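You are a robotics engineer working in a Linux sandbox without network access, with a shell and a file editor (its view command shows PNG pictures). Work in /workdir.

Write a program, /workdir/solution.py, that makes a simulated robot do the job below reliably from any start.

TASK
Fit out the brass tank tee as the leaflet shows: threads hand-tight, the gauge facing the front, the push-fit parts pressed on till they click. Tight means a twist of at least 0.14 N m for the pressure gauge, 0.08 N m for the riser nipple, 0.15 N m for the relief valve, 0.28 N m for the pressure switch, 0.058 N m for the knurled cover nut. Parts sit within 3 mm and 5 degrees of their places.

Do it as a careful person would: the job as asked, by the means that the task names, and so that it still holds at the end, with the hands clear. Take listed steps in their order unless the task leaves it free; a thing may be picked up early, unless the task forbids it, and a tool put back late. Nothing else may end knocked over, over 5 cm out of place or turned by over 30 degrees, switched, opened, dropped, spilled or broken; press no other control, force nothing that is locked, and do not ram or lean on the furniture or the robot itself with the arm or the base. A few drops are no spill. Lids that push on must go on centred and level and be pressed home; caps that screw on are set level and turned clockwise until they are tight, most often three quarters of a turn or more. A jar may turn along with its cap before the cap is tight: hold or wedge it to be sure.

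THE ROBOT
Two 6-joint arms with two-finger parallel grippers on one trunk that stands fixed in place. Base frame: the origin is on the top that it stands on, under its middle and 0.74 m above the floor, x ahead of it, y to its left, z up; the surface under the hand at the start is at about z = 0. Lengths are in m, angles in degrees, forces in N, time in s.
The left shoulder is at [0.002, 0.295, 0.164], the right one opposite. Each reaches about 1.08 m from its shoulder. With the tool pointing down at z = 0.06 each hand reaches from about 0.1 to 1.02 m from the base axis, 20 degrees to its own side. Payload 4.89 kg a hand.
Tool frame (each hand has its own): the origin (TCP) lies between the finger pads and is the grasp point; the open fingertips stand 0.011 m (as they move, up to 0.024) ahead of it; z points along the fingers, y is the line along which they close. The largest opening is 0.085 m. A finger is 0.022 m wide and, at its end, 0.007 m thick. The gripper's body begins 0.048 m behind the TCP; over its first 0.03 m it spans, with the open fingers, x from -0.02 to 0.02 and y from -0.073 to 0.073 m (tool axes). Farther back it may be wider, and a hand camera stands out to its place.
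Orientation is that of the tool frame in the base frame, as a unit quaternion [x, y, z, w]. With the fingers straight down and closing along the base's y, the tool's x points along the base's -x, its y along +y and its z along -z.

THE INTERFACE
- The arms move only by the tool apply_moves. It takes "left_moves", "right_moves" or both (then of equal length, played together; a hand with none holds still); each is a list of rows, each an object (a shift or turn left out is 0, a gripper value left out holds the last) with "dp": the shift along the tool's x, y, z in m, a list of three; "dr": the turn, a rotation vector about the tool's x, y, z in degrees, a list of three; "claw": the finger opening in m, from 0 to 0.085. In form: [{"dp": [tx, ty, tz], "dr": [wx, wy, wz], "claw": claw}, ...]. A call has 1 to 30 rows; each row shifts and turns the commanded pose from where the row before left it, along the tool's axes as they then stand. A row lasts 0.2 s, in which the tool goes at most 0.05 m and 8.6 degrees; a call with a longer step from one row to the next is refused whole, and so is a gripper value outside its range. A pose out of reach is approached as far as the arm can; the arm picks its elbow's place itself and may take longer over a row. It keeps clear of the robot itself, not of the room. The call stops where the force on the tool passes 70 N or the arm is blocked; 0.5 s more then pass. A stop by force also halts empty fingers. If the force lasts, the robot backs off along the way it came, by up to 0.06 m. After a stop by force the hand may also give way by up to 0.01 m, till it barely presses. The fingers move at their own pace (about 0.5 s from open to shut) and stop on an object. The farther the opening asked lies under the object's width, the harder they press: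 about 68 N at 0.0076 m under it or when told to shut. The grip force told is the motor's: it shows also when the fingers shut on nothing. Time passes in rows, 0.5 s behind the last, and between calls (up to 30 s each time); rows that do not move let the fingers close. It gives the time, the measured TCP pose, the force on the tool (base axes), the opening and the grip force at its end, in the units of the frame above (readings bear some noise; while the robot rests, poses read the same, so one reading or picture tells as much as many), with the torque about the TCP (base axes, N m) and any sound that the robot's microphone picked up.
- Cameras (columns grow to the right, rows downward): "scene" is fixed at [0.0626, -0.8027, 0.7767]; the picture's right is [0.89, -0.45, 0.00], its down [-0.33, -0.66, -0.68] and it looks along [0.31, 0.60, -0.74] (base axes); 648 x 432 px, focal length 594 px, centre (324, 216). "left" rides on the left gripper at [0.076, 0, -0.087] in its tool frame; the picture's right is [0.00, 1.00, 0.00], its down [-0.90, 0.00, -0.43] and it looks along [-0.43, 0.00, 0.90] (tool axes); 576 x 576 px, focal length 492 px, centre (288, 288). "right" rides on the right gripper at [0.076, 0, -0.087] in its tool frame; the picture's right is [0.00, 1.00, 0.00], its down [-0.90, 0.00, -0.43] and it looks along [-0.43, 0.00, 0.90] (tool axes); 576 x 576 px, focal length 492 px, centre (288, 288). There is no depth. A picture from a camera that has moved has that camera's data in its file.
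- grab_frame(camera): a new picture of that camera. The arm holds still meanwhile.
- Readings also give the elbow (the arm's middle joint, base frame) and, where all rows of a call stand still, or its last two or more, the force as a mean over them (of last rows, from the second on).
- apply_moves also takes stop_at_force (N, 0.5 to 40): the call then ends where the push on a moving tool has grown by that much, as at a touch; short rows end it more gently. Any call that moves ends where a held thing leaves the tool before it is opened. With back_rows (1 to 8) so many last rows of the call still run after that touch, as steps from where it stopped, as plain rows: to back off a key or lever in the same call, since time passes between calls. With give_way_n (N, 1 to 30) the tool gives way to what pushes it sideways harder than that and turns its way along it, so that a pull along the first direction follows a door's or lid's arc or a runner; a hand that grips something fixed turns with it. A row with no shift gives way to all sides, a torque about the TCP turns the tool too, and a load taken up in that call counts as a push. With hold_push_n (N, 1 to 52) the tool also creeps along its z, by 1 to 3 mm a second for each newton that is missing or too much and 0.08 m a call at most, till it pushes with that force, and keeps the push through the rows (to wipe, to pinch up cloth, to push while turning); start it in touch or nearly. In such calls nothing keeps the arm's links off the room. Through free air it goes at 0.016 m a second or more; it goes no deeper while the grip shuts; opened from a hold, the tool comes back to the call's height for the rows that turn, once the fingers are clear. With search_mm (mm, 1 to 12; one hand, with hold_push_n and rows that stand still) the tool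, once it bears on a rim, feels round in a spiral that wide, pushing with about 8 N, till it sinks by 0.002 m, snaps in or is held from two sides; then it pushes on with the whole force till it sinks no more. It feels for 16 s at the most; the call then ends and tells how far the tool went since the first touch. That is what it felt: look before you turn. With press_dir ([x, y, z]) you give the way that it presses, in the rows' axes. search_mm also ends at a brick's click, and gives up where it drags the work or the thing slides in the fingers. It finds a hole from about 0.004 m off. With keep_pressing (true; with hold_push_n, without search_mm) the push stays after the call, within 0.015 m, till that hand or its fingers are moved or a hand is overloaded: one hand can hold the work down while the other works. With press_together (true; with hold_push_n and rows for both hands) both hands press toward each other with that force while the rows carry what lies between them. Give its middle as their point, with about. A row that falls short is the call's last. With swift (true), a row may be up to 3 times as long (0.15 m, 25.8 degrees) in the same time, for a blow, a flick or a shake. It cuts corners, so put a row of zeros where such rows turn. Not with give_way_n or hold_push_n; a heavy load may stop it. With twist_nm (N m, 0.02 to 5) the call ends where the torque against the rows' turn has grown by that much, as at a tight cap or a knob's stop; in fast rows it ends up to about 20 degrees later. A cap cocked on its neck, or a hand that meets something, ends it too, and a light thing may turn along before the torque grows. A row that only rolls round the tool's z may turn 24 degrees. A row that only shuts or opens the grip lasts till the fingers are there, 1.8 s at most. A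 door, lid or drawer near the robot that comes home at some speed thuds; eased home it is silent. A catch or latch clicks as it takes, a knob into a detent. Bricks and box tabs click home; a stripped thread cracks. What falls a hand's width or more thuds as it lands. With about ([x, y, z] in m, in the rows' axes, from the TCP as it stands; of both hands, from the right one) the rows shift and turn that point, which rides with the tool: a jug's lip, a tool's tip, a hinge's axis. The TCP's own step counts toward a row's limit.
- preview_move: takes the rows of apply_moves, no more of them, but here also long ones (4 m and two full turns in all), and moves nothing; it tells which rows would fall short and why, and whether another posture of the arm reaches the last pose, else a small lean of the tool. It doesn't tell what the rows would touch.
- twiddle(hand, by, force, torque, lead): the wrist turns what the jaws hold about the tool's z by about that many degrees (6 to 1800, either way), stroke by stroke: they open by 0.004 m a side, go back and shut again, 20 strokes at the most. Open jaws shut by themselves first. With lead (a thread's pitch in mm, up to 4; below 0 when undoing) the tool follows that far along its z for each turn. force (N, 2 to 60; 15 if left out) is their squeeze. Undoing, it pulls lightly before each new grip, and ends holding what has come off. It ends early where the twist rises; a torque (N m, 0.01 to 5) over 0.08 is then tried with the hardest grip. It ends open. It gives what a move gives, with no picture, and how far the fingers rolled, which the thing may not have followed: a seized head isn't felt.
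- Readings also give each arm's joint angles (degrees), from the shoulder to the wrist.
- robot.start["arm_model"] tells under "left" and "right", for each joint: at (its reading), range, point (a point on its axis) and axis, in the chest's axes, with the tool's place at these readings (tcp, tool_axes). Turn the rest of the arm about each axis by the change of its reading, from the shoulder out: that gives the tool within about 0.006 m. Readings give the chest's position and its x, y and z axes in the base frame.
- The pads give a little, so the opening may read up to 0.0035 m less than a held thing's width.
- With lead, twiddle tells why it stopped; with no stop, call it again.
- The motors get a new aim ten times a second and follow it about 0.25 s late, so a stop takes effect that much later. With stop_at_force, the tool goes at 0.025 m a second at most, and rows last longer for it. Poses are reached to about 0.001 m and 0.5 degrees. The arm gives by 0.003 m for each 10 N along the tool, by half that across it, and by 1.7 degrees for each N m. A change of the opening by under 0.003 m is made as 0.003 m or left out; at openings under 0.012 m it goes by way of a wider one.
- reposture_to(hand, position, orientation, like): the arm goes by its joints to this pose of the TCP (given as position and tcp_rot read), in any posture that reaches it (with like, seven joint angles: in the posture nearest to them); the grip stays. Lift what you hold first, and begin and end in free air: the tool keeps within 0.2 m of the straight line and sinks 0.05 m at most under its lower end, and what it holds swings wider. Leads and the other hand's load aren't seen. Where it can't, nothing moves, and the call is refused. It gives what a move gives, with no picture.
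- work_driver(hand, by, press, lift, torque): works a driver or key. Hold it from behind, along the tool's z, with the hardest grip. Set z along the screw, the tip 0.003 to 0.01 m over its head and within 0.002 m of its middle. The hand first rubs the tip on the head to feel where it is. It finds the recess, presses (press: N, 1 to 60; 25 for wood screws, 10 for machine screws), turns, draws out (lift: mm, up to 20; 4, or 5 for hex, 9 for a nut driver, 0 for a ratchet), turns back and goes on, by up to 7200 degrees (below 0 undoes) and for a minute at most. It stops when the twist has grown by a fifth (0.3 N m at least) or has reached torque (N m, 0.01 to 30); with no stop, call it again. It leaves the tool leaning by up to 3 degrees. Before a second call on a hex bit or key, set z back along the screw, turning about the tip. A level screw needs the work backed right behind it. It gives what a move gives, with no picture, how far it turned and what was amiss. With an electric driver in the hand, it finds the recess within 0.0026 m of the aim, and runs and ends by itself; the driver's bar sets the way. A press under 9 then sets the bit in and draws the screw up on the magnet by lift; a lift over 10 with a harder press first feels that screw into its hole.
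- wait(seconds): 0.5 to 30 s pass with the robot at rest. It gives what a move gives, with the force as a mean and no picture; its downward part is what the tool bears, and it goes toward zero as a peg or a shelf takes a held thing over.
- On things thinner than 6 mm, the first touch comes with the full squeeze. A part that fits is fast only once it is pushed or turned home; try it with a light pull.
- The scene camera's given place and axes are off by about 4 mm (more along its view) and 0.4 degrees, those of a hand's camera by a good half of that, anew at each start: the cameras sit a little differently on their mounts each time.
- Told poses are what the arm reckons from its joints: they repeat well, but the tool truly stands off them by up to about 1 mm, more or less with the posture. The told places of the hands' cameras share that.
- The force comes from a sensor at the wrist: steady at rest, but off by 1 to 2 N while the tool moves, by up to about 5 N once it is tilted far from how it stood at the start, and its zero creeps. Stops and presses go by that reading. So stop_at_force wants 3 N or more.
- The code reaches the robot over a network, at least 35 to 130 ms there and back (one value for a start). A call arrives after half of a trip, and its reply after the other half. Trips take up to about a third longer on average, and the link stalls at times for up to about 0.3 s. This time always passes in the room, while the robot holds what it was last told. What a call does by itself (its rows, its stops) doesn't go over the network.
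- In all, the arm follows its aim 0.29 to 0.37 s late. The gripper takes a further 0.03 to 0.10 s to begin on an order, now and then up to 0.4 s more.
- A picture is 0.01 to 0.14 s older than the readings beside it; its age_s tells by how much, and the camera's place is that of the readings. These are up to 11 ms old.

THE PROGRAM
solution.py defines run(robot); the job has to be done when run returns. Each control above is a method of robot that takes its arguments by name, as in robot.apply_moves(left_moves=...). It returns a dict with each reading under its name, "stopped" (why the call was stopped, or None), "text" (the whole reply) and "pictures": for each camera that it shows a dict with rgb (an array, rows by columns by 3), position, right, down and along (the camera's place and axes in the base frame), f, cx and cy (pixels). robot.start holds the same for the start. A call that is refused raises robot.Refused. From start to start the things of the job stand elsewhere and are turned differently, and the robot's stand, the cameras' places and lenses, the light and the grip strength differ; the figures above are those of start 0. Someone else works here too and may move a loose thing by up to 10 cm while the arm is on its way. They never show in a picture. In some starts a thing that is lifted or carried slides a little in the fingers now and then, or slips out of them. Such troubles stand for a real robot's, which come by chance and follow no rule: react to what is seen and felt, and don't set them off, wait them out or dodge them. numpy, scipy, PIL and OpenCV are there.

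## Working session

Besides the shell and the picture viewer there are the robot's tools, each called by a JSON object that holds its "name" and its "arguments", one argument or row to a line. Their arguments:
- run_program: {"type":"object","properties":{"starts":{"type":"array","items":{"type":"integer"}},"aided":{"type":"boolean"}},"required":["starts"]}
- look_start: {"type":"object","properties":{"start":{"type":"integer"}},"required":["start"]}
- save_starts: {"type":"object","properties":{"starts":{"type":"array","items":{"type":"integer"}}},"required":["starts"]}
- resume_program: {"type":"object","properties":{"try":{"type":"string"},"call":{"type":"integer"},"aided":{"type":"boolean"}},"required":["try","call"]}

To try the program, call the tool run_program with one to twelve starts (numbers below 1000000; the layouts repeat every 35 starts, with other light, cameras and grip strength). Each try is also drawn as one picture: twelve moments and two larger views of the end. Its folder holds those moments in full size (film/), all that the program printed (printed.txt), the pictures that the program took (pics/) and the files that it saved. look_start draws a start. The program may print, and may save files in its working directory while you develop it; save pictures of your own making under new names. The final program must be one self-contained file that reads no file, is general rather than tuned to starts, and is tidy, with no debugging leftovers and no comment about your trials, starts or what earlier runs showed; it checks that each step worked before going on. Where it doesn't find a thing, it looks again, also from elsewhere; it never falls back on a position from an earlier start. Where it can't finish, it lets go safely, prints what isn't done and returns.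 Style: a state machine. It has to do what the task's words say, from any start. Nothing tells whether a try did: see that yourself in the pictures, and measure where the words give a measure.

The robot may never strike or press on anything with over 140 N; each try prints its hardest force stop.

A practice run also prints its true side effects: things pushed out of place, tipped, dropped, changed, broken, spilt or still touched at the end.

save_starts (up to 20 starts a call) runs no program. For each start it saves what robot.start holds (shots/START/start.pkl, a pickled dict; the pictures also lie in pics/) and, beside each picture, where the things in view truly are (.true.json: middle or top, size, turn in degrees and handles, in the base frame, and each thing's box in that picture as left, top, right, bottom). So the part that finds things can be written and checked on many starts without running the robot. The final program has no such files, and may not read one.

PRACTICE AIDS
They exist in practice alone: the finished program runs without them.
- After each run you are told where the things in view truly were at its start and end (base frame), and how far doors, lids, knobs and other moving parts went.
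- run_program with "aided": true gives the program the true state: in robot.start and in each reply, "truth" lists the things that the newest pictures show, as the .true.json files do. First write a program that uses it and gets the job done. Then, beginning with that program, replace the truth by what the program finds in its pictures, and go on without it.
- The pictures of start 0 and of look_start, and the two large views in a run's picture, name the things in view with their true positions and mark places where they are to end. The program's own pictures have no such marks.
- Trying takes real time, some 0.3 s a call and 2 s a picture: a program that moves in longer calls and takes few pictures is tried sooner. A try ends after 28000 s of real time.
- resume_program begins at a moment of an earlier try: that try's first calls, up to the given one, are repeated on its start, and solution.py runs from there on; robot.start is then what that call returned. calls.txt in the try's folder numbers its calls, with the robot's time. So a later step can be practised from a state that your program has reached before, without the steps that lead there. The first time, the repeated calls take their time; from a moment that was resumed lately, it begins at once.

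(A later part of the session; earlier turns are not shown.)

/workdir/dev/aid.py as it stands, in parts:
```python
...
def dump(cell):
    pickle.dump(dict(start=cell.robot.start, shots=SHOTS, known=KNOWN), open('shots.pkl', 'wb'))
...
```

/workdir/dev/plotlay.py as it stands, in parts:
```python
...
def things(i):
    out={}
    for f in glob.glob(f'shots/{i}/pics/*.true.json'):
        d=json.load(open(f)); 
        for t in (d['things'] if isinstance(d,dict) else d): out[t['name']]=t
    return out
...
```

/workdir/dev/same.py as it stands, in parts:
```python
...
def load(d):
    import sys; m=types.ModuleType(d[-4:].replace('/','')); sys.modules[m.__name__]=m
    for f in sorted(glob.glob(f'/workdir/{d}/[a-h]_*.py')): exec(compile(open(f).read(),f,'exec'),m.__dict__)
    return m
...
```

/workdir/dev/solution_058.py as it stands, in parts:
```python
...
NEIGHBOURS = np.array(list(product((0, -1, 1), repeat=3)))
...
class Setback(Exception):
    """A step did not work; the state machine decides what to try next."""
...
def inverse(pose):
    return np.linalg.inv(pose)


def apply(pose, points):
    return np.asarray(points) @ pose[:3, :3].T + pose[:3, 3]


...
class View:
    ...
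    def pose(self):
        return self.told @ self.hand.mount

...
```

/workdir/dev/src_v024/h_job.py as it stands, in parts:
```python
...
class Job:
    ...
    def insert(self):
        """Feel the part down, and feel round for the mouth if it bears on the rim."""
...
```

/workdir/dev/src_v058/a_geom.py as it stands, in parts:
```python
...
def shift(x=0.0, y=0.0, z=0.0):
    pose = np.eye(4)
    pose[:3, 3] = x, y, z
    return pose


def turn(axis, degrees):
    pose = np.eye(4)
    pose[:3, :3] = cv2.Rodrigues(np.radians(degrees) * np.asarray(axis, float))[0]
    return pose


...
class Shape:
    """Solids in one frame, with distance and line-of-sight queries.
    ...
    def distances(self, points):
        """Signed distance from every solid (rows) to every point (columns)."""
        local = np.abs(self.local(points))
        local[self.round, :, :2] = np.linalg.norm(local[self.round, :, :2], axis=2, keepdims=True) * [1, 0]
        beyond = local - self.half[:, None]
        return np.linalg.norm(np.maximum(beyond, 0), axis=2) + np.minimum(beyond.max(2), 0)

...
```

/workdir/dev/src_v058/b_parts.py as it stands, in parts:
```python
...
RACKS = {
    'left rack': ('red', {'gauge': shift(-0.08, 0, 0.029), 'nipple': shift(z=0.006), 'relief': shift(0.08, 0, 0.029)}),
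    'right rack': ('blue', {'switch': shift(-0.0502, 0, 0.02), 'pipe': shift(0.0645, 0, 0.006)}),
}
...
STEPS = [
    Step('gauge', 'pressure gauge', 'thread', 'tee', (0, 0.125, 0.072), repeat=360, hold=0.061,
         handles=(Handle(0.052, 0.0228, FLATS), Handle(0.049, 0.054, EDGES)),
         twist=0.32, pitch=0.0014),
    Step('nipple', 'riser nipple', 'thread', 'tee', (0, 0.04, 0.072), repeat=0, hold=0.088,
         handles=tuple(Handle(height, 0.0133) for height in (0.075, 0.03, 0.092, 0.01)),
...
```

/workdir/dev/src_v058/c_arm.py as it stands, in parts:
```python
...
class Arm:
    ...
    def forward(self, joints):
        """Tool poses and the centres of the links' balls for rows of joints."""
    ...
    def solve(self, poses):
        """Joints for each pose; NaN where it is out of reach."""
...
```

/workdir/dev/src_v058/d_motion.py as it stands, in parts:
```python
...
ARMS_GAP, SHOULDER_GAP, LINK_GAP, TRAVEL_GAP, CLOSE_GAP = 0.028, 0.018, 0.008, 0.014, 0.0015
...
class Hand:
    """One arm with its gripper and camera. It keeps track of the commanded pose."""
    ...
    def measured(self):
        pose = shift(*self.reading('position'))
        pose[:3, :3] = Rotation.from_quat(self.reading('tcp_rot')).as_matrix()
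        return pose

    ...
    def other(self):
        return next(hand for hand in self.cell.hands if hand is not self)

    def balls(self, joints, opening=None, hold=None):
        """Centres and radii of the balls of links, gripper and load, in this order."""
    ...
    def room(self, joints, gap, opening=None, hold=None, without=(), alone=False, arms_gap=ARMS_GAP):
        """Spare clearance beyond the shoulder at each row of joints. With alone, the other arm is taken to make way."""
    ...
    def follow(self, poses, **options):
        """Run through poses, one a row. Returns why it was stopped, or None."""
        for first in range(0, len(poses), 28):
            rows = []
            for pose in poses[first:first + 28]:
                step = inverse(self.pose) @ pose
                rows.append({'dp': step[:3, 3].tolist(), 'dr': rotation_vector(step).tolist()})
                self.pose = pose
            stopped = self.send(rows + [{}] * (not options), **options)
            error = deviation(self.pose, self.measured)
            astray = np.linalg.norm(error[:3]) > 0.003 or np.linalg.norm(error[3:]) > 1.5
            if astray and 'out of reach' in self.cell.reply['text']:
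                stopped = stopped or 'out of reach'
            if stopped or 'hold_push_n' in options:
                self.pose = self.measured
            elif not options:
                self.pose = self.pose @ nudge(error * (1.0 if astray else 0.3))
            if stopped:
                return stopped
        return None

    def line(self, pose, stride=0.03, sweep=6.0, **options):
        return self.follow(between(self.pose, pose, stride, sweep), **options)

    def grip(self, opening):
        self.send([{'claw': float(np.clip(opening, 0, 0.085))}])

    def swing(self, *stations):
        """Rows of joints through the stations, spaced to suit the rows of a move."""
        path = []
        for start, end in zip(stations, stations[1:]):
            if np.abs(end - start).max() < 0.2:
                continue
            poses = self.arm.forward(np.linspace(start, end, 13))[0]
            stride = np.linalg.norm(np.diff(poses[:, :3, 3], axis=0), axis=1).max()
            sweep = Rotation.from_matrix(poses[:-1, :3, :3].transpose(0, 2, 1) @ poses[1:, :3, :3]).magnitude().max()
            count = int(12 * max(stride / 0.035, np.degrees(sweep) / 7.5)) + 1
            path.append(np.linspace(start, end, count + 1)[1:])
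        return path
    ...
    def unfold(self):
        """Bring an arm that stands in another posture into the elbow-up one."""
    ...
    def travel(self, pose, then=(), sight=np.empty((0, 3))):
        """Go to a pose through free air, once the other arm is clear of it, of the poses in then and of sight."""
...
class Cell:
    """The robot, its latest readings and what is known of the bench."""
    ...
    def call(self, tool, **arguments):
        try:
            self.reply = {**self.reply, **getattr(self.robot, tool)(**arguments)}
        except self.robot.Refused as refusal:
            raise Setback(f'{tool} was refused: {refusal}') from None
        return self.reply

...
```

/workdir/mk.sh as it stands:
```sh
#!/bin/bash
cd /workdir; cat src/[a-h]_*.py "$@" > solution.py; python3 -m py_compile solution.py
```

View /workdir/viz/m.png

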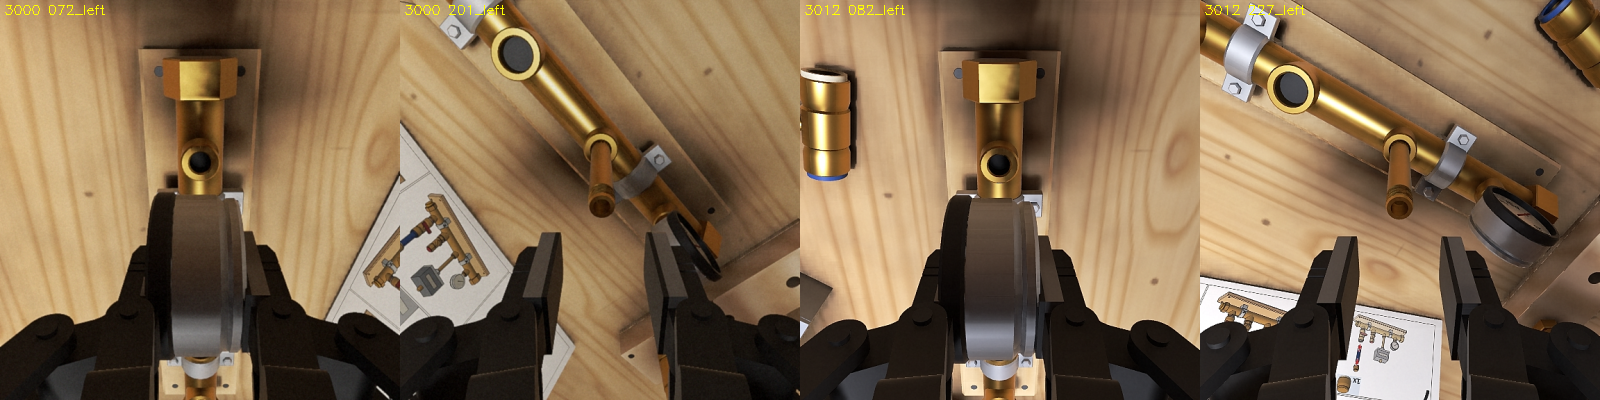

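```bash
cd /workdir; cat > solution.py <<'E'
import pickle
def run(robot):
    s = robot.start
    print(s['text'][:2500])
    pickle.dump({k: v for k, v in s.items() if k != 'pictures'}, open('state.pkl', 'wb'))
    import numpy as np
    from scipy.spatial.transform import Rotation as R
    r = R.from_quat(s['left_tcp_rot'])
    for name, d in dict(up=(0,0,1), down=(0,0,-1), fwd=(1,0,0), back=(-1,0,0), left=(0,1,0), right=(0,-1,0)).items():
        print(name, robot.preview_move(left_moves=[{'dp': (0.02*r.inv().apply(d)).tolist()}]*4)['text'][:700])
E
sed -n 380,528p dev/solution_058.py
```

```text
]


# ---------------------------------------------------------------- the arms

CAMERA_MOUNT = np.array([[0, -0.9023, -0.4312, 0.076], [1, 0, 0, 0], [0, -0.4312, 0.9023, -0.087], [0, 0, 0, 1]])
JOINT_RANGE = np.array([[-165, -90, 8, -60, -75, -171], [165, 105, 159, 265, 75, 171]])


def fingertip(opening):
    """How far the fingertips stand ahead of the TCP."""
    return 0.024 - 0.013 * (opening / 0.085) ** 2.6


def gripper_balls(opening):
    """Balls (x, y, z, radius) that fill the gripper and its camera, in the tool frame."""
    tip, side = fingertip(opening), opening / 2
    finger = [(x, side + 0.0038, tip - z, 0.0042) for x in (-0.007, 0.007) for z in (0.004, 0.012)]
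    finger += [(x, side + 0.006, tip - 0.001, 0.0012) for x in (-0.01, 0.01)]
    finger += [(x, side + 0.007, tip - z, 0.0075) for x in (-0.005, 0.005) for z in (0.021, 0.033)]
    finger += [(0, side + 0.012, tip - 0.046, 0.014), (0, side / 2 + 0.034, -0.046, 0.016),
               (0, side / 2 + 0.034, -0.07, 0.02)]
    finger += [(x, 0.055 + 0.14 * min(opening, 0.05), -0.063 - 0.28 * opening, 0.009) for x in (-0.007, 0.007)]
    body = [(0, 0, -0.074, 0.028), (0, 0, -0.1, 0.042), (0, 0, -0.135, 0.042)]
    body += [(0.05, 0, -0.12, 0.022), (0.082, 0, -0.103, 0.028)]
    return np.array(finger + [(x, -y, z, r) for x, y, z, r in finger] + body)


def knuckle_line(opening):
    """Points along the fingers' inner links, which close in ahead of the pads on what reaches deep between them."""
    link = np.linspace((0, 0.0132, -0.077), (0, opening / 2 + 0.0075, fingertip(opening) - 0.0445), 12)
    return np.concatenate([link * [1, side, 1] + x * X for side in (-1, 1) for x in (-0.014, 0, 0.014)])


class Arm:
    """Closed-form kinematics in the elbow-up posture.

    The joints are pan, shoulder, elbow, wrist pitch, sideways lean and roll, in degrees.
    """

    # Per link: radius and number of balls; column, shoulder, upper arm, elbow, forearm, three wrist links.
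    LINKS = [(0.066, 4), (0.062, 4), (0.052, 8), (0.06, 4), (0.042, 10), (0.044, 5), (0.044, 4), (0.044, 5)]

    def __init__(self, model, chest):
        point, axis = np.array(model['point']), np.array(model['axis'])
        self.foot = point[0] + chest
        self.side = axis[0, 2]
        across = (point - point[0]) @ axis[1]
        flat = point - np.outer(across, axis[1])
        self.shoulder_offset, self.elbow_offset, self.wrist_offset = across[[1, 3, 5]]
        self.upper, self.fore = np.linalg.norm(flat[3] - flat[1]), np.linalg.norm(flat[4] - flat[3])
        self.wrist = abs((point[6] - point[5]) @ axis[5])
        self.tool = abs((model['tcp'] - point[5]) @ axis[6])
        self.radii = np.concatenate([[radius] * count for radius, count in self.LINKS])
        self.link = np.repeat(np.arange(len(self.LINKS)), [count for _, count in self.LINKS])

    def joints(self, reading):
        pan, shoulder, _, elbow, pitch, lean, roll = reading
        return np.array([self.side * pan, shoulder, elbow, pitch, self.side * (90 - lean), self.side * roll])

    def reading(self, joints):
        pan, shoulder, elbow, pitch, lean, roll = joints
        return np.array([self.side * pan, shoulder, 0, elbow, pitch, 90 - self.side * lean, self.side * roll])

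    def reach(self, joints):
        """How far the wrist stands out ahead of the column; near zero the pan is ill-defined."""
        slopes = np.cumsum(joints[..., 1:4] * [1, 1, -1] + [0, 0, 90], axis=-1)
        return np.sin(np.radians(slopes)) @ [self.upper, self.fore, self.wrist]

    def forward(self, joints):
        """Tool poses and the centres of the links' balls for rows of joints."""
        pan, shoulder, elbow, pitch, lean, roll = np.radians(np.atleast_2d(joints)).T[:, :, None]
        out, across = np.cos(pan) * X + np.sin(pan) * Y, np.cos(pan) * Y - np.sin(pan) * X

        def along(angle):
            return np.sin(angle) * out + np.cos(angle) * Z

        bend = self.foot + self.upper * along(shoulder)
        knuckle = bend + self.fore * along(shoulder + elbow)
        ahead = along(shoulder + elbow - pitch + np.pi / 2)
        z = np.cos(lean) * along(shoulder + elbow - pitch + np.pi) + np.sin(lean) * across
        x = -np.cos(roll) * ahead - np.sin(roll) * np.cross(z, ahead)
        outer, inner, hand = (across * d for d in (self.shoulder_offset, self.elbow_offset, self.wrist_offset))
        centre = knuckle + hand + self.wrist * ahead
        poses = np.tile(np.eye(4), (len(x), 1, 1))
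        poses[:, :3] = np.stack([x, np.cross(z, x), z, centre + self.tool * z], axis=2)
        foot = self.foot + 0 * out
        ends = [(foot - 0.12 * Z, foot + 0.045 * Z), (foot + 0.3 * outer, foot + 1.14 * outer),
                ((7 * foot + bend) / 8 + outer, bend + outer), (bend + 0.2 * outer, bend + 1.1 * outer),
                (bend + inner, knuckle + inner), (knuckle - 0.1 * hand, knuckle + hand),
                (knuckle + hand - 0.015 * ahead, centre + 0.01 * ahead), (centre - 0.02 * z, centre + 0.09 * z)]
        balls = [np.linspace(start, end, count, axis=1) for (start, end), (_, count) in zip(ends, self.LINKS)]
        return poses, np.concatenate(balls, axis=1)

    def solve(self, poses):
        """Joints for each pose; NaN where it is out of reach."""
        poses = np.reshape(poses, (-1, 4, 4))
        x, z = poses[:, :3, 0], poses[:, :3, 2]
        centre = poses[:, :3, 3] - self.tool * z - self.foot
        with np.errstate(invalid='ignore'):
            pan = np.arctan2(centre[:, 1], centre[:, 0]) - np.arcsin(self.wrist_offset / np.hypot(*centre[:, :2].T))
            out, across = np.c_[np.cos(pan), np.sin(pan), 0 * pan], np.c_[-np.sin(pan), np.cos(pan), 0 * pan]
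            ahead = unit(np.cross(z, across))
            knuckle = centre - self.wrist * ahead
            reach, height = (knuckle * out).sum(1), knuckle[:, 2]
            upper, fore = self.upper, self.fore
            elbow = np.arccos((reach ** 2 + height ** 2 - upper ** 2 - fore ** 2) / (2 * upper * fore))
        shoulder = np.arctan2(reach, height) - np.arctan2(fore * np.sin(elbow), upper + fore * np.cos(elbow))
        pitch = shoulder + elbow + np.arctan2(ahead[:, 2], (ahead * out).sum(1))
        lean = np.arcsin(np.clip((z * across).sum(1), -1, 1))
        roll = np.arctan2(-(x * np.cross(z, ahead)).sum(1), -(x * ahead).sum(1))
        joints = np.degrees(np.c_[pan, shoulder, elbow, pitch, lean, roll])
        joints[:, 0] = wrap(joints[:, 0])
        joints[~((joints >= JOINT_RANGE[0]) & (joints <= JOINT_RANGE[1])).all(1)] = np.nan
        return joints


# ---------------------------------------------------------------- moving

# Kept clear at all times: the bench top, the walls, the shelf, the post, the scene camera and the arms' feet.
ROOM = [
    block('wood', 4000, 4000, (-100, 0)),
    block('wood', (750, 1500), 4000, 4000), block('wood', 4000, (780, 1500), 4000),
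    block('wood', (590, 1500), 4000, (545, 1500)),
    drum('dark', 110, (0, 90), at=(-10, 0, 0)), block('dark', (-100, 74), 56, (88, 110)),
    *Shape([drum('dark', 46, (0, 750))]).placed(shift(0.01, 0, 0.1) @ turn(Y, -14)),
    block('dark', (0, 120), (-870, -740), (710, 840)),
    *(drum('dark', 152, (0, 45), at=(60, y, 0)) for y in (-420, 420))]
# Kept clear until the leaflet and the racks have been found.
UNSEEN = {'leaflet': block('grey', (370, 900), 1100, (0, 280)),
          'left rack': block('wood', (200, 600), (0, 350), (0, 112)),
          'right rack': block('wood', (200, 600), (-600, -250), (0, 120))}
PARKING = np.array([(pan, lean, slope - lean, slope, 0, roll) for roll, slope, lean, pan in product(
    (0, 110, -110), (85, 60, 35), (-20, -40, 8), (35, 50, 20, 70, 5, 95, 125, -15, 150, -35))], float)
APPROACH = 0.085  # the straight run of a hand to and from a part
ARMS_GAP, SHOULDER_GAP, LINK_GAP, TRAVEL_GAP, CLOSE_GAP = 0.028, 0.018, 0.008, 0.014, 0.0015


@dataclass(eq=False)
class Thing:
    """Something on the bench."""
    name: str
    shape: Shape
    pose: np.ndarray = None  # where it was last known to stand; kept clear till it is found elsewhere
    sure: bool = False       # whether it is known to be there still
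    hold: np.ndarray = None  # its pose in the tool frame while it is held
    fell: np.ndarray = None  # where it left the fingers; it may then lie any way up
    seen: object = None      # the picture in which it was found
```

{"name": "resume_program", "arguments": {
  "try": "056_start3021",
  "call": 379
}}

```text
start 3021: the program ran to its end; ended at 870 s after 6 calls; force stops 0; side effects: tt nut is still touched; picture: runs/057_start3021/film.png
truly, at the start (base frame, m): switch cover middle [0.532, -0.475, 0.026], turned 4.0 degrees; pressure gauge middle [0.267, 0.24, 0.067], turned -90.0 degrees; relief valve middle [0.423, 0.24, 0.067], turned -90.0 degrees; riser nipple middle [0.346, 0.24, 0.057], turned -90.0 degrees; pressure switch middle [0.296, -0.34, 0.064], turned -90.0 degrees; push-fit ball valve middle [0.48, 0.458, 0.019], turned 60.0 degrees; blue pipe stub middle [0.411, -0.34, 0.061], turned -90.0 degrees; push-fit end cap middle [0.202, 0.045, 0.016], turned 14.0 degrees; leaflet middle [0.642, -0.016, 0.133], turned -97.0 degrees
truly, at the end (base frame, m): switch cover middle [0.316, -0.01, 0.218], turned 90.0 degrees; pressure gauge middle [0.317, 0.075, 0.11], turned -90.0 degrees; relief valve middle [0.313, -0.095, 0.109], turned -90.0 degrees; riser nipple middle [0.316, -0.01, 0.122], turned -135.0 degrees; pressure switch middle [0.316, -0.01, 0.208], turned 90.0 degrees; push-fit ball valve middle [0.48, 0.458, 0.019], turned 60.0 degrees; blue pipe stub middle [0.411, -0.34, 0.061], turned -90.0 degrees; push-fit end cap middle [0.202, 0.045, 0.016], turned 14.0 degrees
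t: 869.1
left_position: [0.1021, -0.3095, 0.0517]
left_tcp_rot: [0.78, 0.601, -0.138, 0.105]
left_ft_force: [0.6, -1.1, -0.4]
left_moment: [0.13, 0.12, -0.04]
left_grip_width: 0.0161
left_grasp_force: 37.7
left_joint angles: [72.6, 35.8, 0.0, 95.5, 148.4, 79.4, -30.7]
left_elbow: [0.128, 0.181, 0.5091]
left hand out of reach, approached as far as the arm can: row 1 (row 1: the arm would meet the robot's body; short by 0.029 m and 0.0 degrees)
right_position: [-0.1719, -0.7086, 0.3556]
right_tcp_rot: [0.965, 0.261, 0.0, 0.0]
right_ft_force: [0.5, -0.3, 0.4]
right_moment: [0.05, 0.09, 0.02]
right_grip_width: 0.0741
right_grasp_force: 0.2
right_joint angles: [-150.0, -20.0, 0.0, 105.0, 85.0, 90.0, -0.3]
right_elbow: [0.1899, -0.3529, 0.5629]
left joints allow a turn about the tool's z of: [0.0, -10.0]
chest position: [-0.0002, 0.0001, 0.1639]
chest axes: [[1.0, 0.0, 0.0], [0.0, 1.0, 0.0], [0.0, 0.0, 1.0]]
up left hand would fall short: row 1, 2, 3, 4 (row 1: the arm would meet the robot's body; short by 0.02 m and 0.0 degrees; another posture of the arm reaches the last pose)
down left hand would fall short: row 4 (row 4: the arm would meet the robot's body; short by 0.01 m and 0.0 degrees; no clear posture reaches the last pose from here; it does with the tool turned by [-13.0, -7.0, 4.0] degrees about the base axes)
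fwd every row is in reach
back left hand would fall short: row 1, 2, 3, 4 (row 1: the arm would meet the robot's body; short by 0.02 m and 0.0 degrees; no clear posture reaches the last pose from here)
left every row is in reach
right left hand would fall short: row 1, 2, 3, 4 (row 1: the arm would meet the robot's body; short by 0.02 m and 0.0 degrees; no clear posture reaches the last pose from here)
```

```bash
cd /workdir; cp dev/solution_058.py solution.py; ls -t runs | head -3
```

```text
057_start3021
056_start3033
056_start3021
```

```bash
cd /workdir; ls runs/057_start3021 shots | head -20; ls src; cat > dev/z1.py <<'E'
import sys,pickle,glob; sys.path.insert(0,'/workdir')
import numpy as np, solution as S
np.set_printoptions(precision=3,suppress=True,linewidth=160)
st=pickle.load(open(glob.glob('/workdir/runs/057_start3021/**/state.pkl',recursive=True)[0],'rb'))
s0=pickle.load(open(sorted(glob.glob('/workdir/shots/*/start.pkl'))[0],'rb'))
print('arm_model' in st)
class R: start={**s0,**st}
cell=S.Cell(R); h=cell.hands[0]
for n in S.UNSEEN: cell.things[n].pose=S.shift(5,5,5)
print(h.arm.foot,h.other.arm.foot,h.joints,h.measured[:3,3], h.arm.forward(h.joints)[0][0][:3,3])
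for name,d in dict(here=(0,0,0),up=(0,0,.02),up8=(0,0,.08),down=(0,0,-.02),down7=(0,0,-.07),fwd=(.02,0,0),back=(-.02,0,0),left=(0,.02,0),right=(0,-.02,0)).items():
    j=h.arm.solve(S.shift(*d)@h.measured); c,r=h.balls(j); c=c[0]
    link=np.r_[h.arm.link,np.full(len(r)-len(h.arm.link),8)]
    D=S.Shape(S.ROOM).distances(c)-r
    post=D[6]; k=post.argmin()
    o,orad=h.other.balls(h.other.joints); A=np.linalg.norm(c[:,None]-o[0],axis=2)-orad-r[:,None]; a,b=np.unravel_index(A.argmin(),A.shape)
    ol=np.r_[h.arm.link,np.full(len(orad)-len(h.arm.link),8)]
    print(name,'post',round(post[k],3),'link',link[k],c[k],'| other',round(A.min(),3),link[a],ol[b],c[a],o[0][b],'| room',h.room(j,0.0015))
E
python3 dev/z1.py; grep -l "out of reach" runs/*/printed.txt | xargs -I{} sh -c 'echo {} $(grep -c "did not get there: out of reach" {})' | tail -30
```

```text
runs/057_start3021:
calls.txt
film
film.png
printed.txt
solution.py
state.pkl

shots:
0
1
10
11
12
13
14
15
16
17
18
a_geom.py
b_parts.py
c_arm.py
d_motion.py
e_vision.py
f_plan.py
g_find.py
h_job.py
True
[0.06  0.42  0.164] [ 0.06  -0.42   0.164] [-72.6  35.8  95.5 148.4 -10.6  30.7] [ 0.102 -0.309  0.052] [ 0.101 -0.31   0.052]
here post 0.075 link 3 [-0.01   0.137  0.509] | other 0.034 8 0 [ 0.084 -0.323  0.034] [ 0.06  -0.42   0.044] | room [0.006]
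up post 0.084 link 3 [-0.014  0.147  0.516] | other 0.034 8 0 [ 0.084 -0.323  0.054] [ 0.06  -0.42   0.044] | room [0.006]
up8 post 0.107 link 3 [-0.022  0.175  0.534] | other 0.034 8 0 [ 0.084 -0.323  0.114] [ 0.06  -0.42   0.099] | room [0.006]
down post 0.067 link 3 [-0.007  0.127  0.5  ] | other 0.038 8 0 [ 0.084 -0.323  0.014] [ 0.06  -0.42   0.044] | room [0.004]
down7 post 0.047 link 3 [0.001 0.1   0.477] | other 0.046 8 0 [ 0.111 -0.277  0.076] [ 0.06  -0.42   0.099] | room [-0.046]
fwd post 0.077 link 3 [-0.002  0.134  0.508] | other 0.04 8 0 [ 0.104 -0.323  0.034] [ 0.06  -0.42   0.044] | room [0.012]
back post 0.074 link 3 [-0.019  0.14   0.509] | other 0.029 8 0 [ 0.091 -0.33   0.034] [ 0.06  -0.42   0.044] | room [0.001]
left post 0.086 link 3 [-0.012  0.149  0.517] | other 0.053 8 0 [ 0.084 -0.303  0.034] [ 0.06  -0.42   0.044] | room [0.024]
right post 0.065 link 3 [-0.009  0.126  0.499] | other 0.015 8 0 [ 0.084 -0.343  0.034] [ 0.06  -0.42   0.044] | room [-0.013]
runs/033_start39/printed.txt 0
runs/035_start68/printed.txt 1
runs/038_start45/printed.txt 1
runs/039_start74/printed.txt 1
runs/040_start38/printed.txt 12
runs/044_start44/printed.txt 1
runs/048_start390/printed.txt 1
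runs/049_start422/printed.txt 1
runs/056_start3021/printed.txt 15
runs/057_start3021/printed.txt 0
```

```bash
cd /workdir; cat src/[a-h]_*.py | cmp - dev/solution_058.py && echo src_in_sync
python3 - <<'E'
p='src/d_motion.py'; s=open(p).read()
old="""            if stopped:
                self.unfold()
                raise Setback(f'the {self.name} arm did not get there: {stopped}')
"""
new="""            if stopped:
                self.unfold()
                if stopped == 'out of reach':
                    self.sidestep()
                raise Setback(f'the {self.name} arm did not get there: {stopped}')

    def sidestep(self):
        \"\"\"Edge to where there is most room, once the robot has halted the arm for coming close to itself.\"\"\"
        steps, hold = 0.03 * NEIGHBOURS[1:], self.load and (self.load.shape, self.load.hold)

        def spare(shifts, arms_gap):
            joints = self.arm.solve([shift(*step) @ self.pose for step in shifts])
            return self.room(joints, CLOSE_GAP, hold=hold, arms_gap=arms_gap)

        for step in steps[np.argsort(-spare(steps, 3 * ARMS_GAP))]:
            way = spare(np.linspace(0 * step, step, 5), ARMS_GAP)
            if way.min() >= np.clip(way[0], -0.03, 0):
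                rows = [{'dp': (step @ self.pose[:3, :3]).tolist()}]
                if 'fall short' not in self.cell.call('preview_move', **{f'{self.name}_moves': rows})['text']:
                    return self.line(shift(*step) @ self.pose, 0.005, stop_at_force=8)
"""
assert s.count(old)==1; open(p,'w').write(s.replace(old,new))
E
cat > dev/t_side.py <<'E'


def run(robot):
    cell = Cell(robot); T = cell.things; h = cell.hands[0]
    T['tee'].pose = shift(0.3165, -0.05, 0); T['leaflet'].pose = shift(0.642, -0.016, 0)
    T['left rack'].pose = shift(0.346, 0.24, 0); T['right rack'].pose = shift(0.353, -0.34, 0)
    nut = T['nut']; nut.pose = shift(0.1, -0.31, 0); nut.hold = inverse(h.measured) @ shift(*h.measured[:3, 3] - [0, 0, 0.02]); h.load = nut
    goal = shift(0.2, -0.1, 0.07) @ inverse(nut.hold)
    for k in range(5):
        try:
            h.travel(goal); print('arrived', k, h.measured[:3, 3].round(3)); break
        except Setback as e:
            print(k, e, h.measured[:3, 3].round(3))
            if h.pose[2, 3] < 0.08:
                print(' lift', h.line(shift(z=0.021) @ h.pose, 0.002, stop_at_force=20), h.line(shift(z=0.06) @ h.pose, 0.02), h.measured[:3, 3].round(3))
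E
./mk.sh dev/t_side.py; awk 'length>120' src/*.py
```

```text
src_in_sync
```

{"name": "resume_program", "arguments": {
  "try": "056_start3021",
  "call": 379
}}

```text
start 3021: the program ran to its end; ended at 878 s after 4 calls; force stops 0; side effects: tt nut is still touched; picture: runs/058_start3021/film.png
truly, at the start (base frame, m): switch cover middle [0.532, -0.475, 0.026], turned 4.0 degrees; pressure gauge middle [0.267, 0.24, 0.067], turned -90.0 degrees; relief valve middle [0.423, 0.24, 0.067], turned -90.0 degrees; riser nipple middle [0.346, 0.24, 0.057], turned -90.0 degrees; pressure switch middle [0.296, -0.34, 0.064], turned -90.0 degrees; push-fit ball valve middle [0.48, 0.458, 0.019], turned 60.0 degrees; blue pipe stub middle [0.411, -0.34, 0.061], turned -90.0 degrees; push-fit end cap middle [0.202, 0.045, 0.016], turned 14.0 degrees; leaflet middle [0.642, -0.016, 0.133], turned -97.0 degrees
truly, at the end (base frame, m): switch cover middle [0.316, -0.009, 0.218], turned 104.0 degrees; pressure gauge middle [0.317, 0.075, 0.11], turned -90.0 degrees; relief valve middle [0.313, -0.095, 0.109], turned -90.0 degrees; pressure switch middle [0.316, -0.01, 0.208], turned 104.0 degrees; knurled cover nut middle [0.199, -0.105, 0.069], turned -105.0 degrees; push-fit ball valve middle [0.48, 0.458, 0.019], turned 60.0 degrees; blue pipe stub middle [0.411, -0.34, 0.061], turned -90.0 degrees; push-fit end cap middle [0.202, 0.045, 0.016], turned 14.0 degrees; leaflet middle [0.642, -0.016, 0.133], turned -97.0 degrees
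0 the left arm did not get there: stopped in row 4 (left hand): the arm was blocked (forearm on something outside); the commanded pose is now the measured one [ 0.122 -0.258  0.071]
 lift None None [ 0.122 -0.258  0.152]
arrived 1 [ 0.2  -0.1   0.09]
```

```bash
cd /workdir; cp dev/solution_058.py solution.py
```

```text
(no output)
```

```bash
cd /workdir; python3 - <<'E'
p='dev/t_side.py'; s=open(p).read()
s=s.replace("    nut = T['nut'];","""    for st in STEPS:
        if st.part == 'nut': break
        T[st.part].pose = T[st.base].pose @ shift(*st.seat); print(st.part, T[st.part].pose[:3, 3].round(3))
    T['pipe'].pose = T['right rack'].pose @ RACKS['right rack'][1]['pipe']; T['cap'].pose = shift(0.202, 0.045, 0)
    nut = T['nut'];""").replace("shift(0.2, -0.1, 0.07) @ inverse(nut.hold)","shift(0.15, 0.1, 0.1) @ turn(Z, 40) @ inverse(nut.hold)")
open(p,'w').write(s)
E
./mk.sh dev/t_side.py; cat > dev/z2.py <<'E'
import sys,pickle; sys.path.insert(0,'/workdir')
import numpy as np, solution as S
np.set_printoptions(precision=3,suppress=True,linewidth=160)
st=pickle.load(open('/workdir/runs/057_start3021/state.pkl','rb'))
class R: start=st
def fake(self,*a,**k):
    hold=(self.load.shape,self.load.hold)
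    steps=0.03*S.NEIGHBOURS
    j=self.arm.solve([S.shift(*s)@self.pose for s in steps])
    a=self.room(j,S.CLOSE_GAP,hold=hold); b=self.room(j,S.CLOSE_GAP,hold=hold,arms_gap=3*S.ARMS_GAP)
    for k in np.argsort(-b)[:14]: print(steps[k],round(a[k],4),round(b[k],4))
    print('here',a[0],b[0], 'goal', self.room(self.arm.solve(a_[0]),0.014,hold=hold) if 0 else '')
    sys.exit()
S.Hand.travel=fake
S.run(R)
E
python3 dev/z2.py
```

```text
gauge [0.316 0.075 0.072]
nipple [ 0.316 -0.01   0.072]
relief [ 0.316 -0.095  0.072]
switch [ 0.316 -0.01   0.164]
cover [ 0.316 -0.01   0.192]
[0.03 0.03 0.03] -0.0103 -0.0113
[ 0.    0.03 -0.03] -0.0059 -0.0154
[0.   0.03 0.03] 0.0101 -0.02
[0.   0.03 0.  ] 0.0022 -0.0211
[0.03 0.03 0.  ] -0.0217 -0.0217
[ 0.03  0.03 -0.03] -0.0222 -0.0222
[-0.03  0.03 -0.03] -0.0059 -0.0226
[-0.03  0.03  0.03] 0.0285 -0.0275
[-0.03  0.03  0.  ] 0.0241 -0.0287
[ 0.03  0.   -0.03] -0.0131 -0.0329
[0.03 0.   0.03] 0.0004 -0.038
[0.03 0.   0.  ] -0.009 -0.0393
[ 0.    0.   -0.03] -0.0059 -0.0432
[0.   0.   0.03] 0.0071 -0.0489
here 0.005671594390799995 -0.050328405609200016 goal 
```

{"name": "resume_program", "arguments": {
  "try": "056_start3021",
  "call": 379
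}}

```text
start 3021: the program ran to its end; ended at 880 s after 6 calls; force stops 0; side effects: tt nut is still touched; picture: runs/059_start3021/film.png
truly, at the start (base frame, m): switch cover middle [0.532, -0.475, 0.026], turned 4.0 degrees; pressure gauge middle [0.267, 0.24, 0.067], turned -90.0 degrees; relief valve middle [0.423, 0.24, 0.067], turned -90.0 degrees; riser nipple middle [0.346, 0.24, 0.057], turned -90.0 degrees; pressure switch middle [0.296, -0.34, 0.064], turned -90.0 degrees; push-fit ball valve middle [0.48, 0.458, 0.019], turned 60.0 degrees; blue pipe stub middle [0.411, -0.34, 0.061], turned -90.0 degrees; push-fit end cap middle [0.202, 0.045, 0.016], turned 14.0 degrees; leaflet middle [0.642, -0.016, 0.133], turned -97.0 degrees
truly, at the end (base frame, m): switch cover middle [0.316, -0.01, 0.218], turned 90.0 degrees; pressure gauge middle [0.317, 0.075, 0.11], turned -90.0 degrees; relief valve middle [0.313, -0.095, 0.109], turned -90.0 degrees; riser nipple middle [0.316, -0.01, 0.122], turned -135.0 degrees; pressure switch middle [0.316, -0.01, 0.208], turned 90.0 degrees; knurled cover nut middle [0.154, 0.095, 0.098], turned -64.0 degrees; push-fit ball valve middle [0.48, 0.458, 0.019], turned 60.0 degrees; blue pipe stub middle [0.411, -0.34, 0.061], turned -90.0 degrees; push-fit end cap middle [0.202, 0.045, 0.016], turned 14.0 degrees
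gauge [0.316 0.075 0.072]
nipple [ 0.316 -0.01   0.072]
relief [ 0.316 -0.095  0.072]
switch [ 0.316 -0.01   0.164]
cover [ 0.316 -0.01   0.192]
0 the left arm did not get there: out of reach [ 0.102 -0.28   0.081]
arrived 1 [0.151 0.1   0.12 ]
```

```bash
cd /workdir; cp dev/solution_058.py solution.py
```

```text
(no output)
```

```bash
cd /workdir; ./mk.sh; cp solution.py dev/solution_060.py; rm -rf dev/src_v060; cp -r src dev/src_v060; diff dev/solution_058.py solution.py; tail -4 solution.py
```

```text
745a746,747
>                 if stopped == 'out of reach':
>                     self.sidestep()
746a749,763
> 
>     def sidestep(self):
>         """Edge to where there is most room, once the robot has halted the arm for coming close to itself."""
>         steps, hold = 0.03 * NEIGHBOURS[1:], self.load and (self.load.shape, self.load.hold)
> 
>         def spare(shifts, arms_gap):
>             joints = self.arm.solve([shift(*step) @ self.pose for step in shifts])
>             return self.room(joints, CLOSE_GAP, hold=hold, arms_gap=arms_gap)
> 
>         for step in steps[np.argsort(-spare(steps, 3 * ARMS_GAP))]:
>             way = spare(np.linspace(0 * step, step, 5), ARMS_GAP)
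>             if way.min() >= np.clip(way[0], -0.03, 0):
>                 rows = [{'dp': (step @ self.pose[:3, :3]).tolist()}]
>                 if 'fall short' not in self.cell.call('preview_move', **{f'{self.name}_moves': rows})['text']:
>                     return self.line(shift(*step) @ self.pose, 0.005, stop_at_force=8)


def run(robot):
    Job(robot).run()
```

{"name": "run_program", "arguments": {
  "starts": [3056,3036,3039,3042,3045,3048]
}}

```text
start 3056: the program ran to its end; ended at 1207 s after 512 calls; force stops 0; side effects: none; picture: runs/060_start3056/film.png
truly, at the start (base frame, m): switch cover middle [0.532, -0.475, 0.026], turned 4.0 degrees; pressure gauge middle [0.266, 0.24, 0.067], turned -90.0 degrees; relief valve middle [0.423, 0.24, 0.067], turned -90.0 degrees; riser nipple middle [0.346, 0.24, 0.057], turned -90.0 degrees; pressure switch middle [0.296, -0.34, 0.064], turned -90.0 degrees; push-fit ball valve middle [0.479, 0.458, 0.019], turned 60.0 degrees; blue pipe stub middle [0.411, -0.34, 0.061], turned -90.0 degrees; push-fit end cap middle [0.202, 0.045, 0.016], turned 14.0 degrees; leaflet middle [0.642, -0.016, 0.133], turned -97.0 degrees
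truly, at the end (base frame, m): switch cover middle [0.315, -0.01, 0.218], turned 91.0 degrees; pressure gauge middle [0.316, 0.075, 0.11], turned -90.0 degrees; relief valve middle [0.313, -0.095, 0.109], turned -90.0 degrees; pressure switch middle [0.316, -0.01, 0.208], turned 91.0 degrees; knurled cover nut middle [0.316, -0.01, 0.252], turned -30.0 degrees; push-fit ball valve middle [0.308, -0.175, 0.124], turned -90.0 degrees; blue pipe stub middle [0.316, -0.175, 0.195], turned -45.0 degrees; push-fit end cap middle [0.316, -0.175, 0.241], turned 15.0 degrees
switch cover: the cover is no longer where it was
All parts are fitted.

start 3036: the program ran to its end; ended at 1203 s after 524 calls; force stops 0; side effects: none; picture: runs/060_start3036/film.png
truly, at the start (base frame, m): switch cover middle [0.067, -0.097, 0.026], turned 170.0 degrees; pressure gauge middle [0.217, 0.19, 0.067], turned -90.0 degrees; relief valve middle [0.373, 0.19, 0.067], turned -90.0 degrees; riser nipple middle [0.296, 0.19, 0.057], turned -90.0 degrees; pressure switch middle [0.246, -0.39, 0.064], turned -90.0 degrees; knurled cover nut middle [0.36, -0.498, 0.008], turned 113.0 degrees; push-fit ball valve middle [0.493, 0.329, 0.019], turned -25.0 degrees; blue pipe stub middle [0.361, -0.39, 0.061], turned -90.0 degrees; push-fit end cap middle [0.454, 0.275, 0.016], turned 1.0 degrees; leaflet middle [0.514, -0.13, 0.133], turned -80.0 degrees
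truly, at the end (base frame, m): switch cover middle [0.266, -0.06, 0.218], turned -90.0 degrees; pressure gauge middle [0.267, 0.025, 0.11], turned -90.0 degrees; relief valve middle [0.263, -0.145, 0.109], turned -90.0 degrees; riser nipple middle [0.266, -0.06, 0.122], turned -135.0 degrees; pressure switch middle [0.266, -0.06, 0.208], turned -90.0 degrees; knurled cover nut middle [0.266, -0.06, 0.252], turned -165.0 degrees; push-fit ball valve middle [0.258, -0.225, 0.124], turned -90.0 degrees; blue pipe stub middle [0.266, -0.225, 0.195], turned -45.0 degrees; push-fit end cap middle [0.266, -0.225, 0.241], turned -105.0 degrees
All parts are fitted.

start 3039: the program ran to its end; ended at 1389 s after 558 calls; force stops 0; side effects: none; picture: runs/060_start3039/film.png
truly, at the start (base frame, m): switch cover middle [0.414, -0.311, 0.026], turned 68.0 degrees; pressure gauge middle [0.267, 0.14, 0.067], turned -90.0 degrees; relief valve middle [0.423, 0.14, 0.067], turned -90.0 degrees; riser nipple middle [0.346, 0.14, 0.057], turned -90.0 degrees; pressure switch middle [0.296, -0.44, 0.064], turned -90.0 degrees; knurled cover nut middle [0.466, -0.588, 0.008], turned 0.0 degrees; push-fit ball valve middle [0.48, 0.002, 0.023], turned 15.0 degrees; blue pipe stub middle [0.411, -0.44, 0.061], turned -90.0 degrees; push-fit end cap middle [0.414, 0.074, 0.016], turned 81.0 degrees; leaflet middle [0.607, -0.171, 0.133], turned -87.0 degrees
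truly, at the end (base frame, m): switch cover middle [0.316, -0.111, 0.218], turned 92.0 degrees; pressure gauge middle [0.317, -0.025, 0.11], turned -90.0 degrees; relief valve middle [0.313, -0.195, 0.109], turned -90.0 degrees; riser nipple middle [0.316, -0.11, 0.122], turned -133.0 degrees; pressure switch middle [0.316, -0.11, 0.208], turned 92.0 degrees; knurled cover nut middle [0.316, -0.11, 0.252], turned 51.0 degrees; push-fit ball valve middle [0.308, -0.275, 0.124], turned -90.0 degrees; blue pipe stub middle [0.316, -0.275, 0.195], turned -45.0 degrees; push-fit end cap middle [0.316, -0.275, 0.241], turned 20.0 degrees
All parts are fitted.

start 3042: the program ran to its end; ended at 1242 s after 512 calls; force stops 0; side effects: none; picture: runs/060_start3042/film.png
truly, at the start (base frame, m): switch cover middle [0.177, -0.192, 0.026], turned -5.0 degrees; pressure gauge middle [0.266, 0.14, 0.067], turned -90.0 degrees; relief valve middle [0.423, 0.14, 0.067], turned -90.0 degrees; riser nipple middle [0.346, 0.14, 0.057], turned -90.0 degrees; pressure switch middle [0.296, -0.44, 0.064], turned -90.0 degrees; knurled cover nut middle [0.404, -0.227, 0.008], turned 121.0 degrees; push-fit ball valve middle [0.266, 0.255, 0.019], turned -104.0 degrees; blue pipe stub middle [0.411, -0.44, 0.061], turned -90.0 degrees; push-fit end cap middle [0.538, 0.138, 0.016], turned 157.0 degrees; leaflet middle [0.579, -0.149, 0.133], turned -100.0 degrees
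truly, at the end (base frame, m): pressure gauge middle [0.317, -0.025, 0.11], turned -90.0 degrees; riser nipple middle [0.316, -0.11, 0.122], turned -135.0 degrees; push-fit ball valve middle [0.308, -0.275, 0.124], turned -91.0 degrees
All parts are fitted.

start 3045: the program ran to its end; ended at 1231 s after 533 calls; force stops 0; side effects: none; picture: runs/060_start3045/film.png
truly, at the start (base frame, m): switch cover middle [0.445, -0.39, 0.026], turned 22.0 degrees; pressure gauge middle [0.266, 0.09, 0.067], turned -90.0 degrees; relief valve middle [0.423, 0.09, 0.067], turned -90.0 degrees; riser nipple middle [0.346, 0.09, 0.057], turned -90.0 degrees; pressure switch middle [0.296, -0.49, 0.064], turned -90.0 degrees; knurled cover nut middle [0.497, -0.492, 0.008], turned -83.0 degrees; push-fit ball valve middle [0.42, 0.299, 0.019], turned 95.0 degrees; blue pipe stub middle [0.411, -0.49, 0.061], turned -90.0 degrees; push-fit end cap middle [0.136, -0.108, 0.016], turned 101.0 degrees; leaflet middle [0.635, -0.249, 0.133], turned -95.0 degrees
truly, at the end (base frame, m): switch cover middle [0.316, -0.159, 0.218], turned 91.0 degrees; pressure gauge middle [0.317, -0.075, 0.11], turned -90.0 degrees; relief valve middle [0.313, -0.245, 0.109], turned -90.0 degrees; riser nipple middle [0.316, -0.16, 0.122], turned -135.0 degrees; pressure switch middle [0.316, -0.16, 0.208], turned 90.0 degrees; push-fit ball valve middle [0.308, -0.325, 0.124], turned -90.0 degrees; push-fit end cap middle [0.316, -0.325, 0.241], turned 5.0 degrees; leaflet middle [0.635, -0.249, 0.133], turned -95.0 degrees
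end cap: the fingers did not get round it
All parts are fitted.

start 3048: the program ran to its end; ended at 1221 s after 525 calls; force stops 0; side effects: none; picture: runs/060_start3048/film.png
truly, at the start (base frame, m): switch cover middle [0.364, -0.559, 0.026], turned 104.0 degrees; pressure gauge middle [0.217, 0.19, 0.067], turned -90.0 degrees; relief valve middle [0.373, 0.19, 0.067], turned -90.0 degrees; riser nipple middle [0.296, 0.19, 0.057], turned -90.0 degrees; pressure switch middle [0.246, -0.39, 0.064], turned -90.0 degrees; knurled cover nut middle [0.294, -0.568, 0.008], turned -20.0 degrees; push-fit ball valve middle [0.428, 0.099, 0.019], turned 14.0 degrees; blue pipe stub middle [0.361, -0.39, 0.061], turned -90.0 degrees; push-fit end cap middle [0.274, 0.301, 0.016], turned -54.0 degrees; leaflet middle [0.571, -0.216, 0.133], turned -72.0 degrees
truly, at the end (base frame, m): switch cover middle [0.265, -0.061, 0.218], turned -89.0 degrees; relief valve middle [0.263, -0.145, 0.109], turned -90.0 degrees; riser nipple middle [0.266, -0.06, 0.122], turned -135.0 degrees; pressure switch middle [0.266, -0.06, 0.208], turned -89.0 degrees; push-fit ball valve middle [0.258, -0.225, 0.124], turned -91.0 degrees; blue pipe stub middle [0.266, -0.225, 0.195], turned -46.0 degrees; push-fit end cap middle [0.266, -0.225, 0.241], turned -101.0 degrees; leaflet middle [0.571, -0.216, 0.133], turned -72.0 degrees
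All parts are fitted.
```

```bash
cd /workdir; cmp solution.py dev/solution_060.py && echo same; python3 dev/ends.py 060_start3056 060_start3036 060_start3039 060_start3042 060_start3045 060_start3048; cp viz/m.png viz/ends060.png
```

```text
same
```

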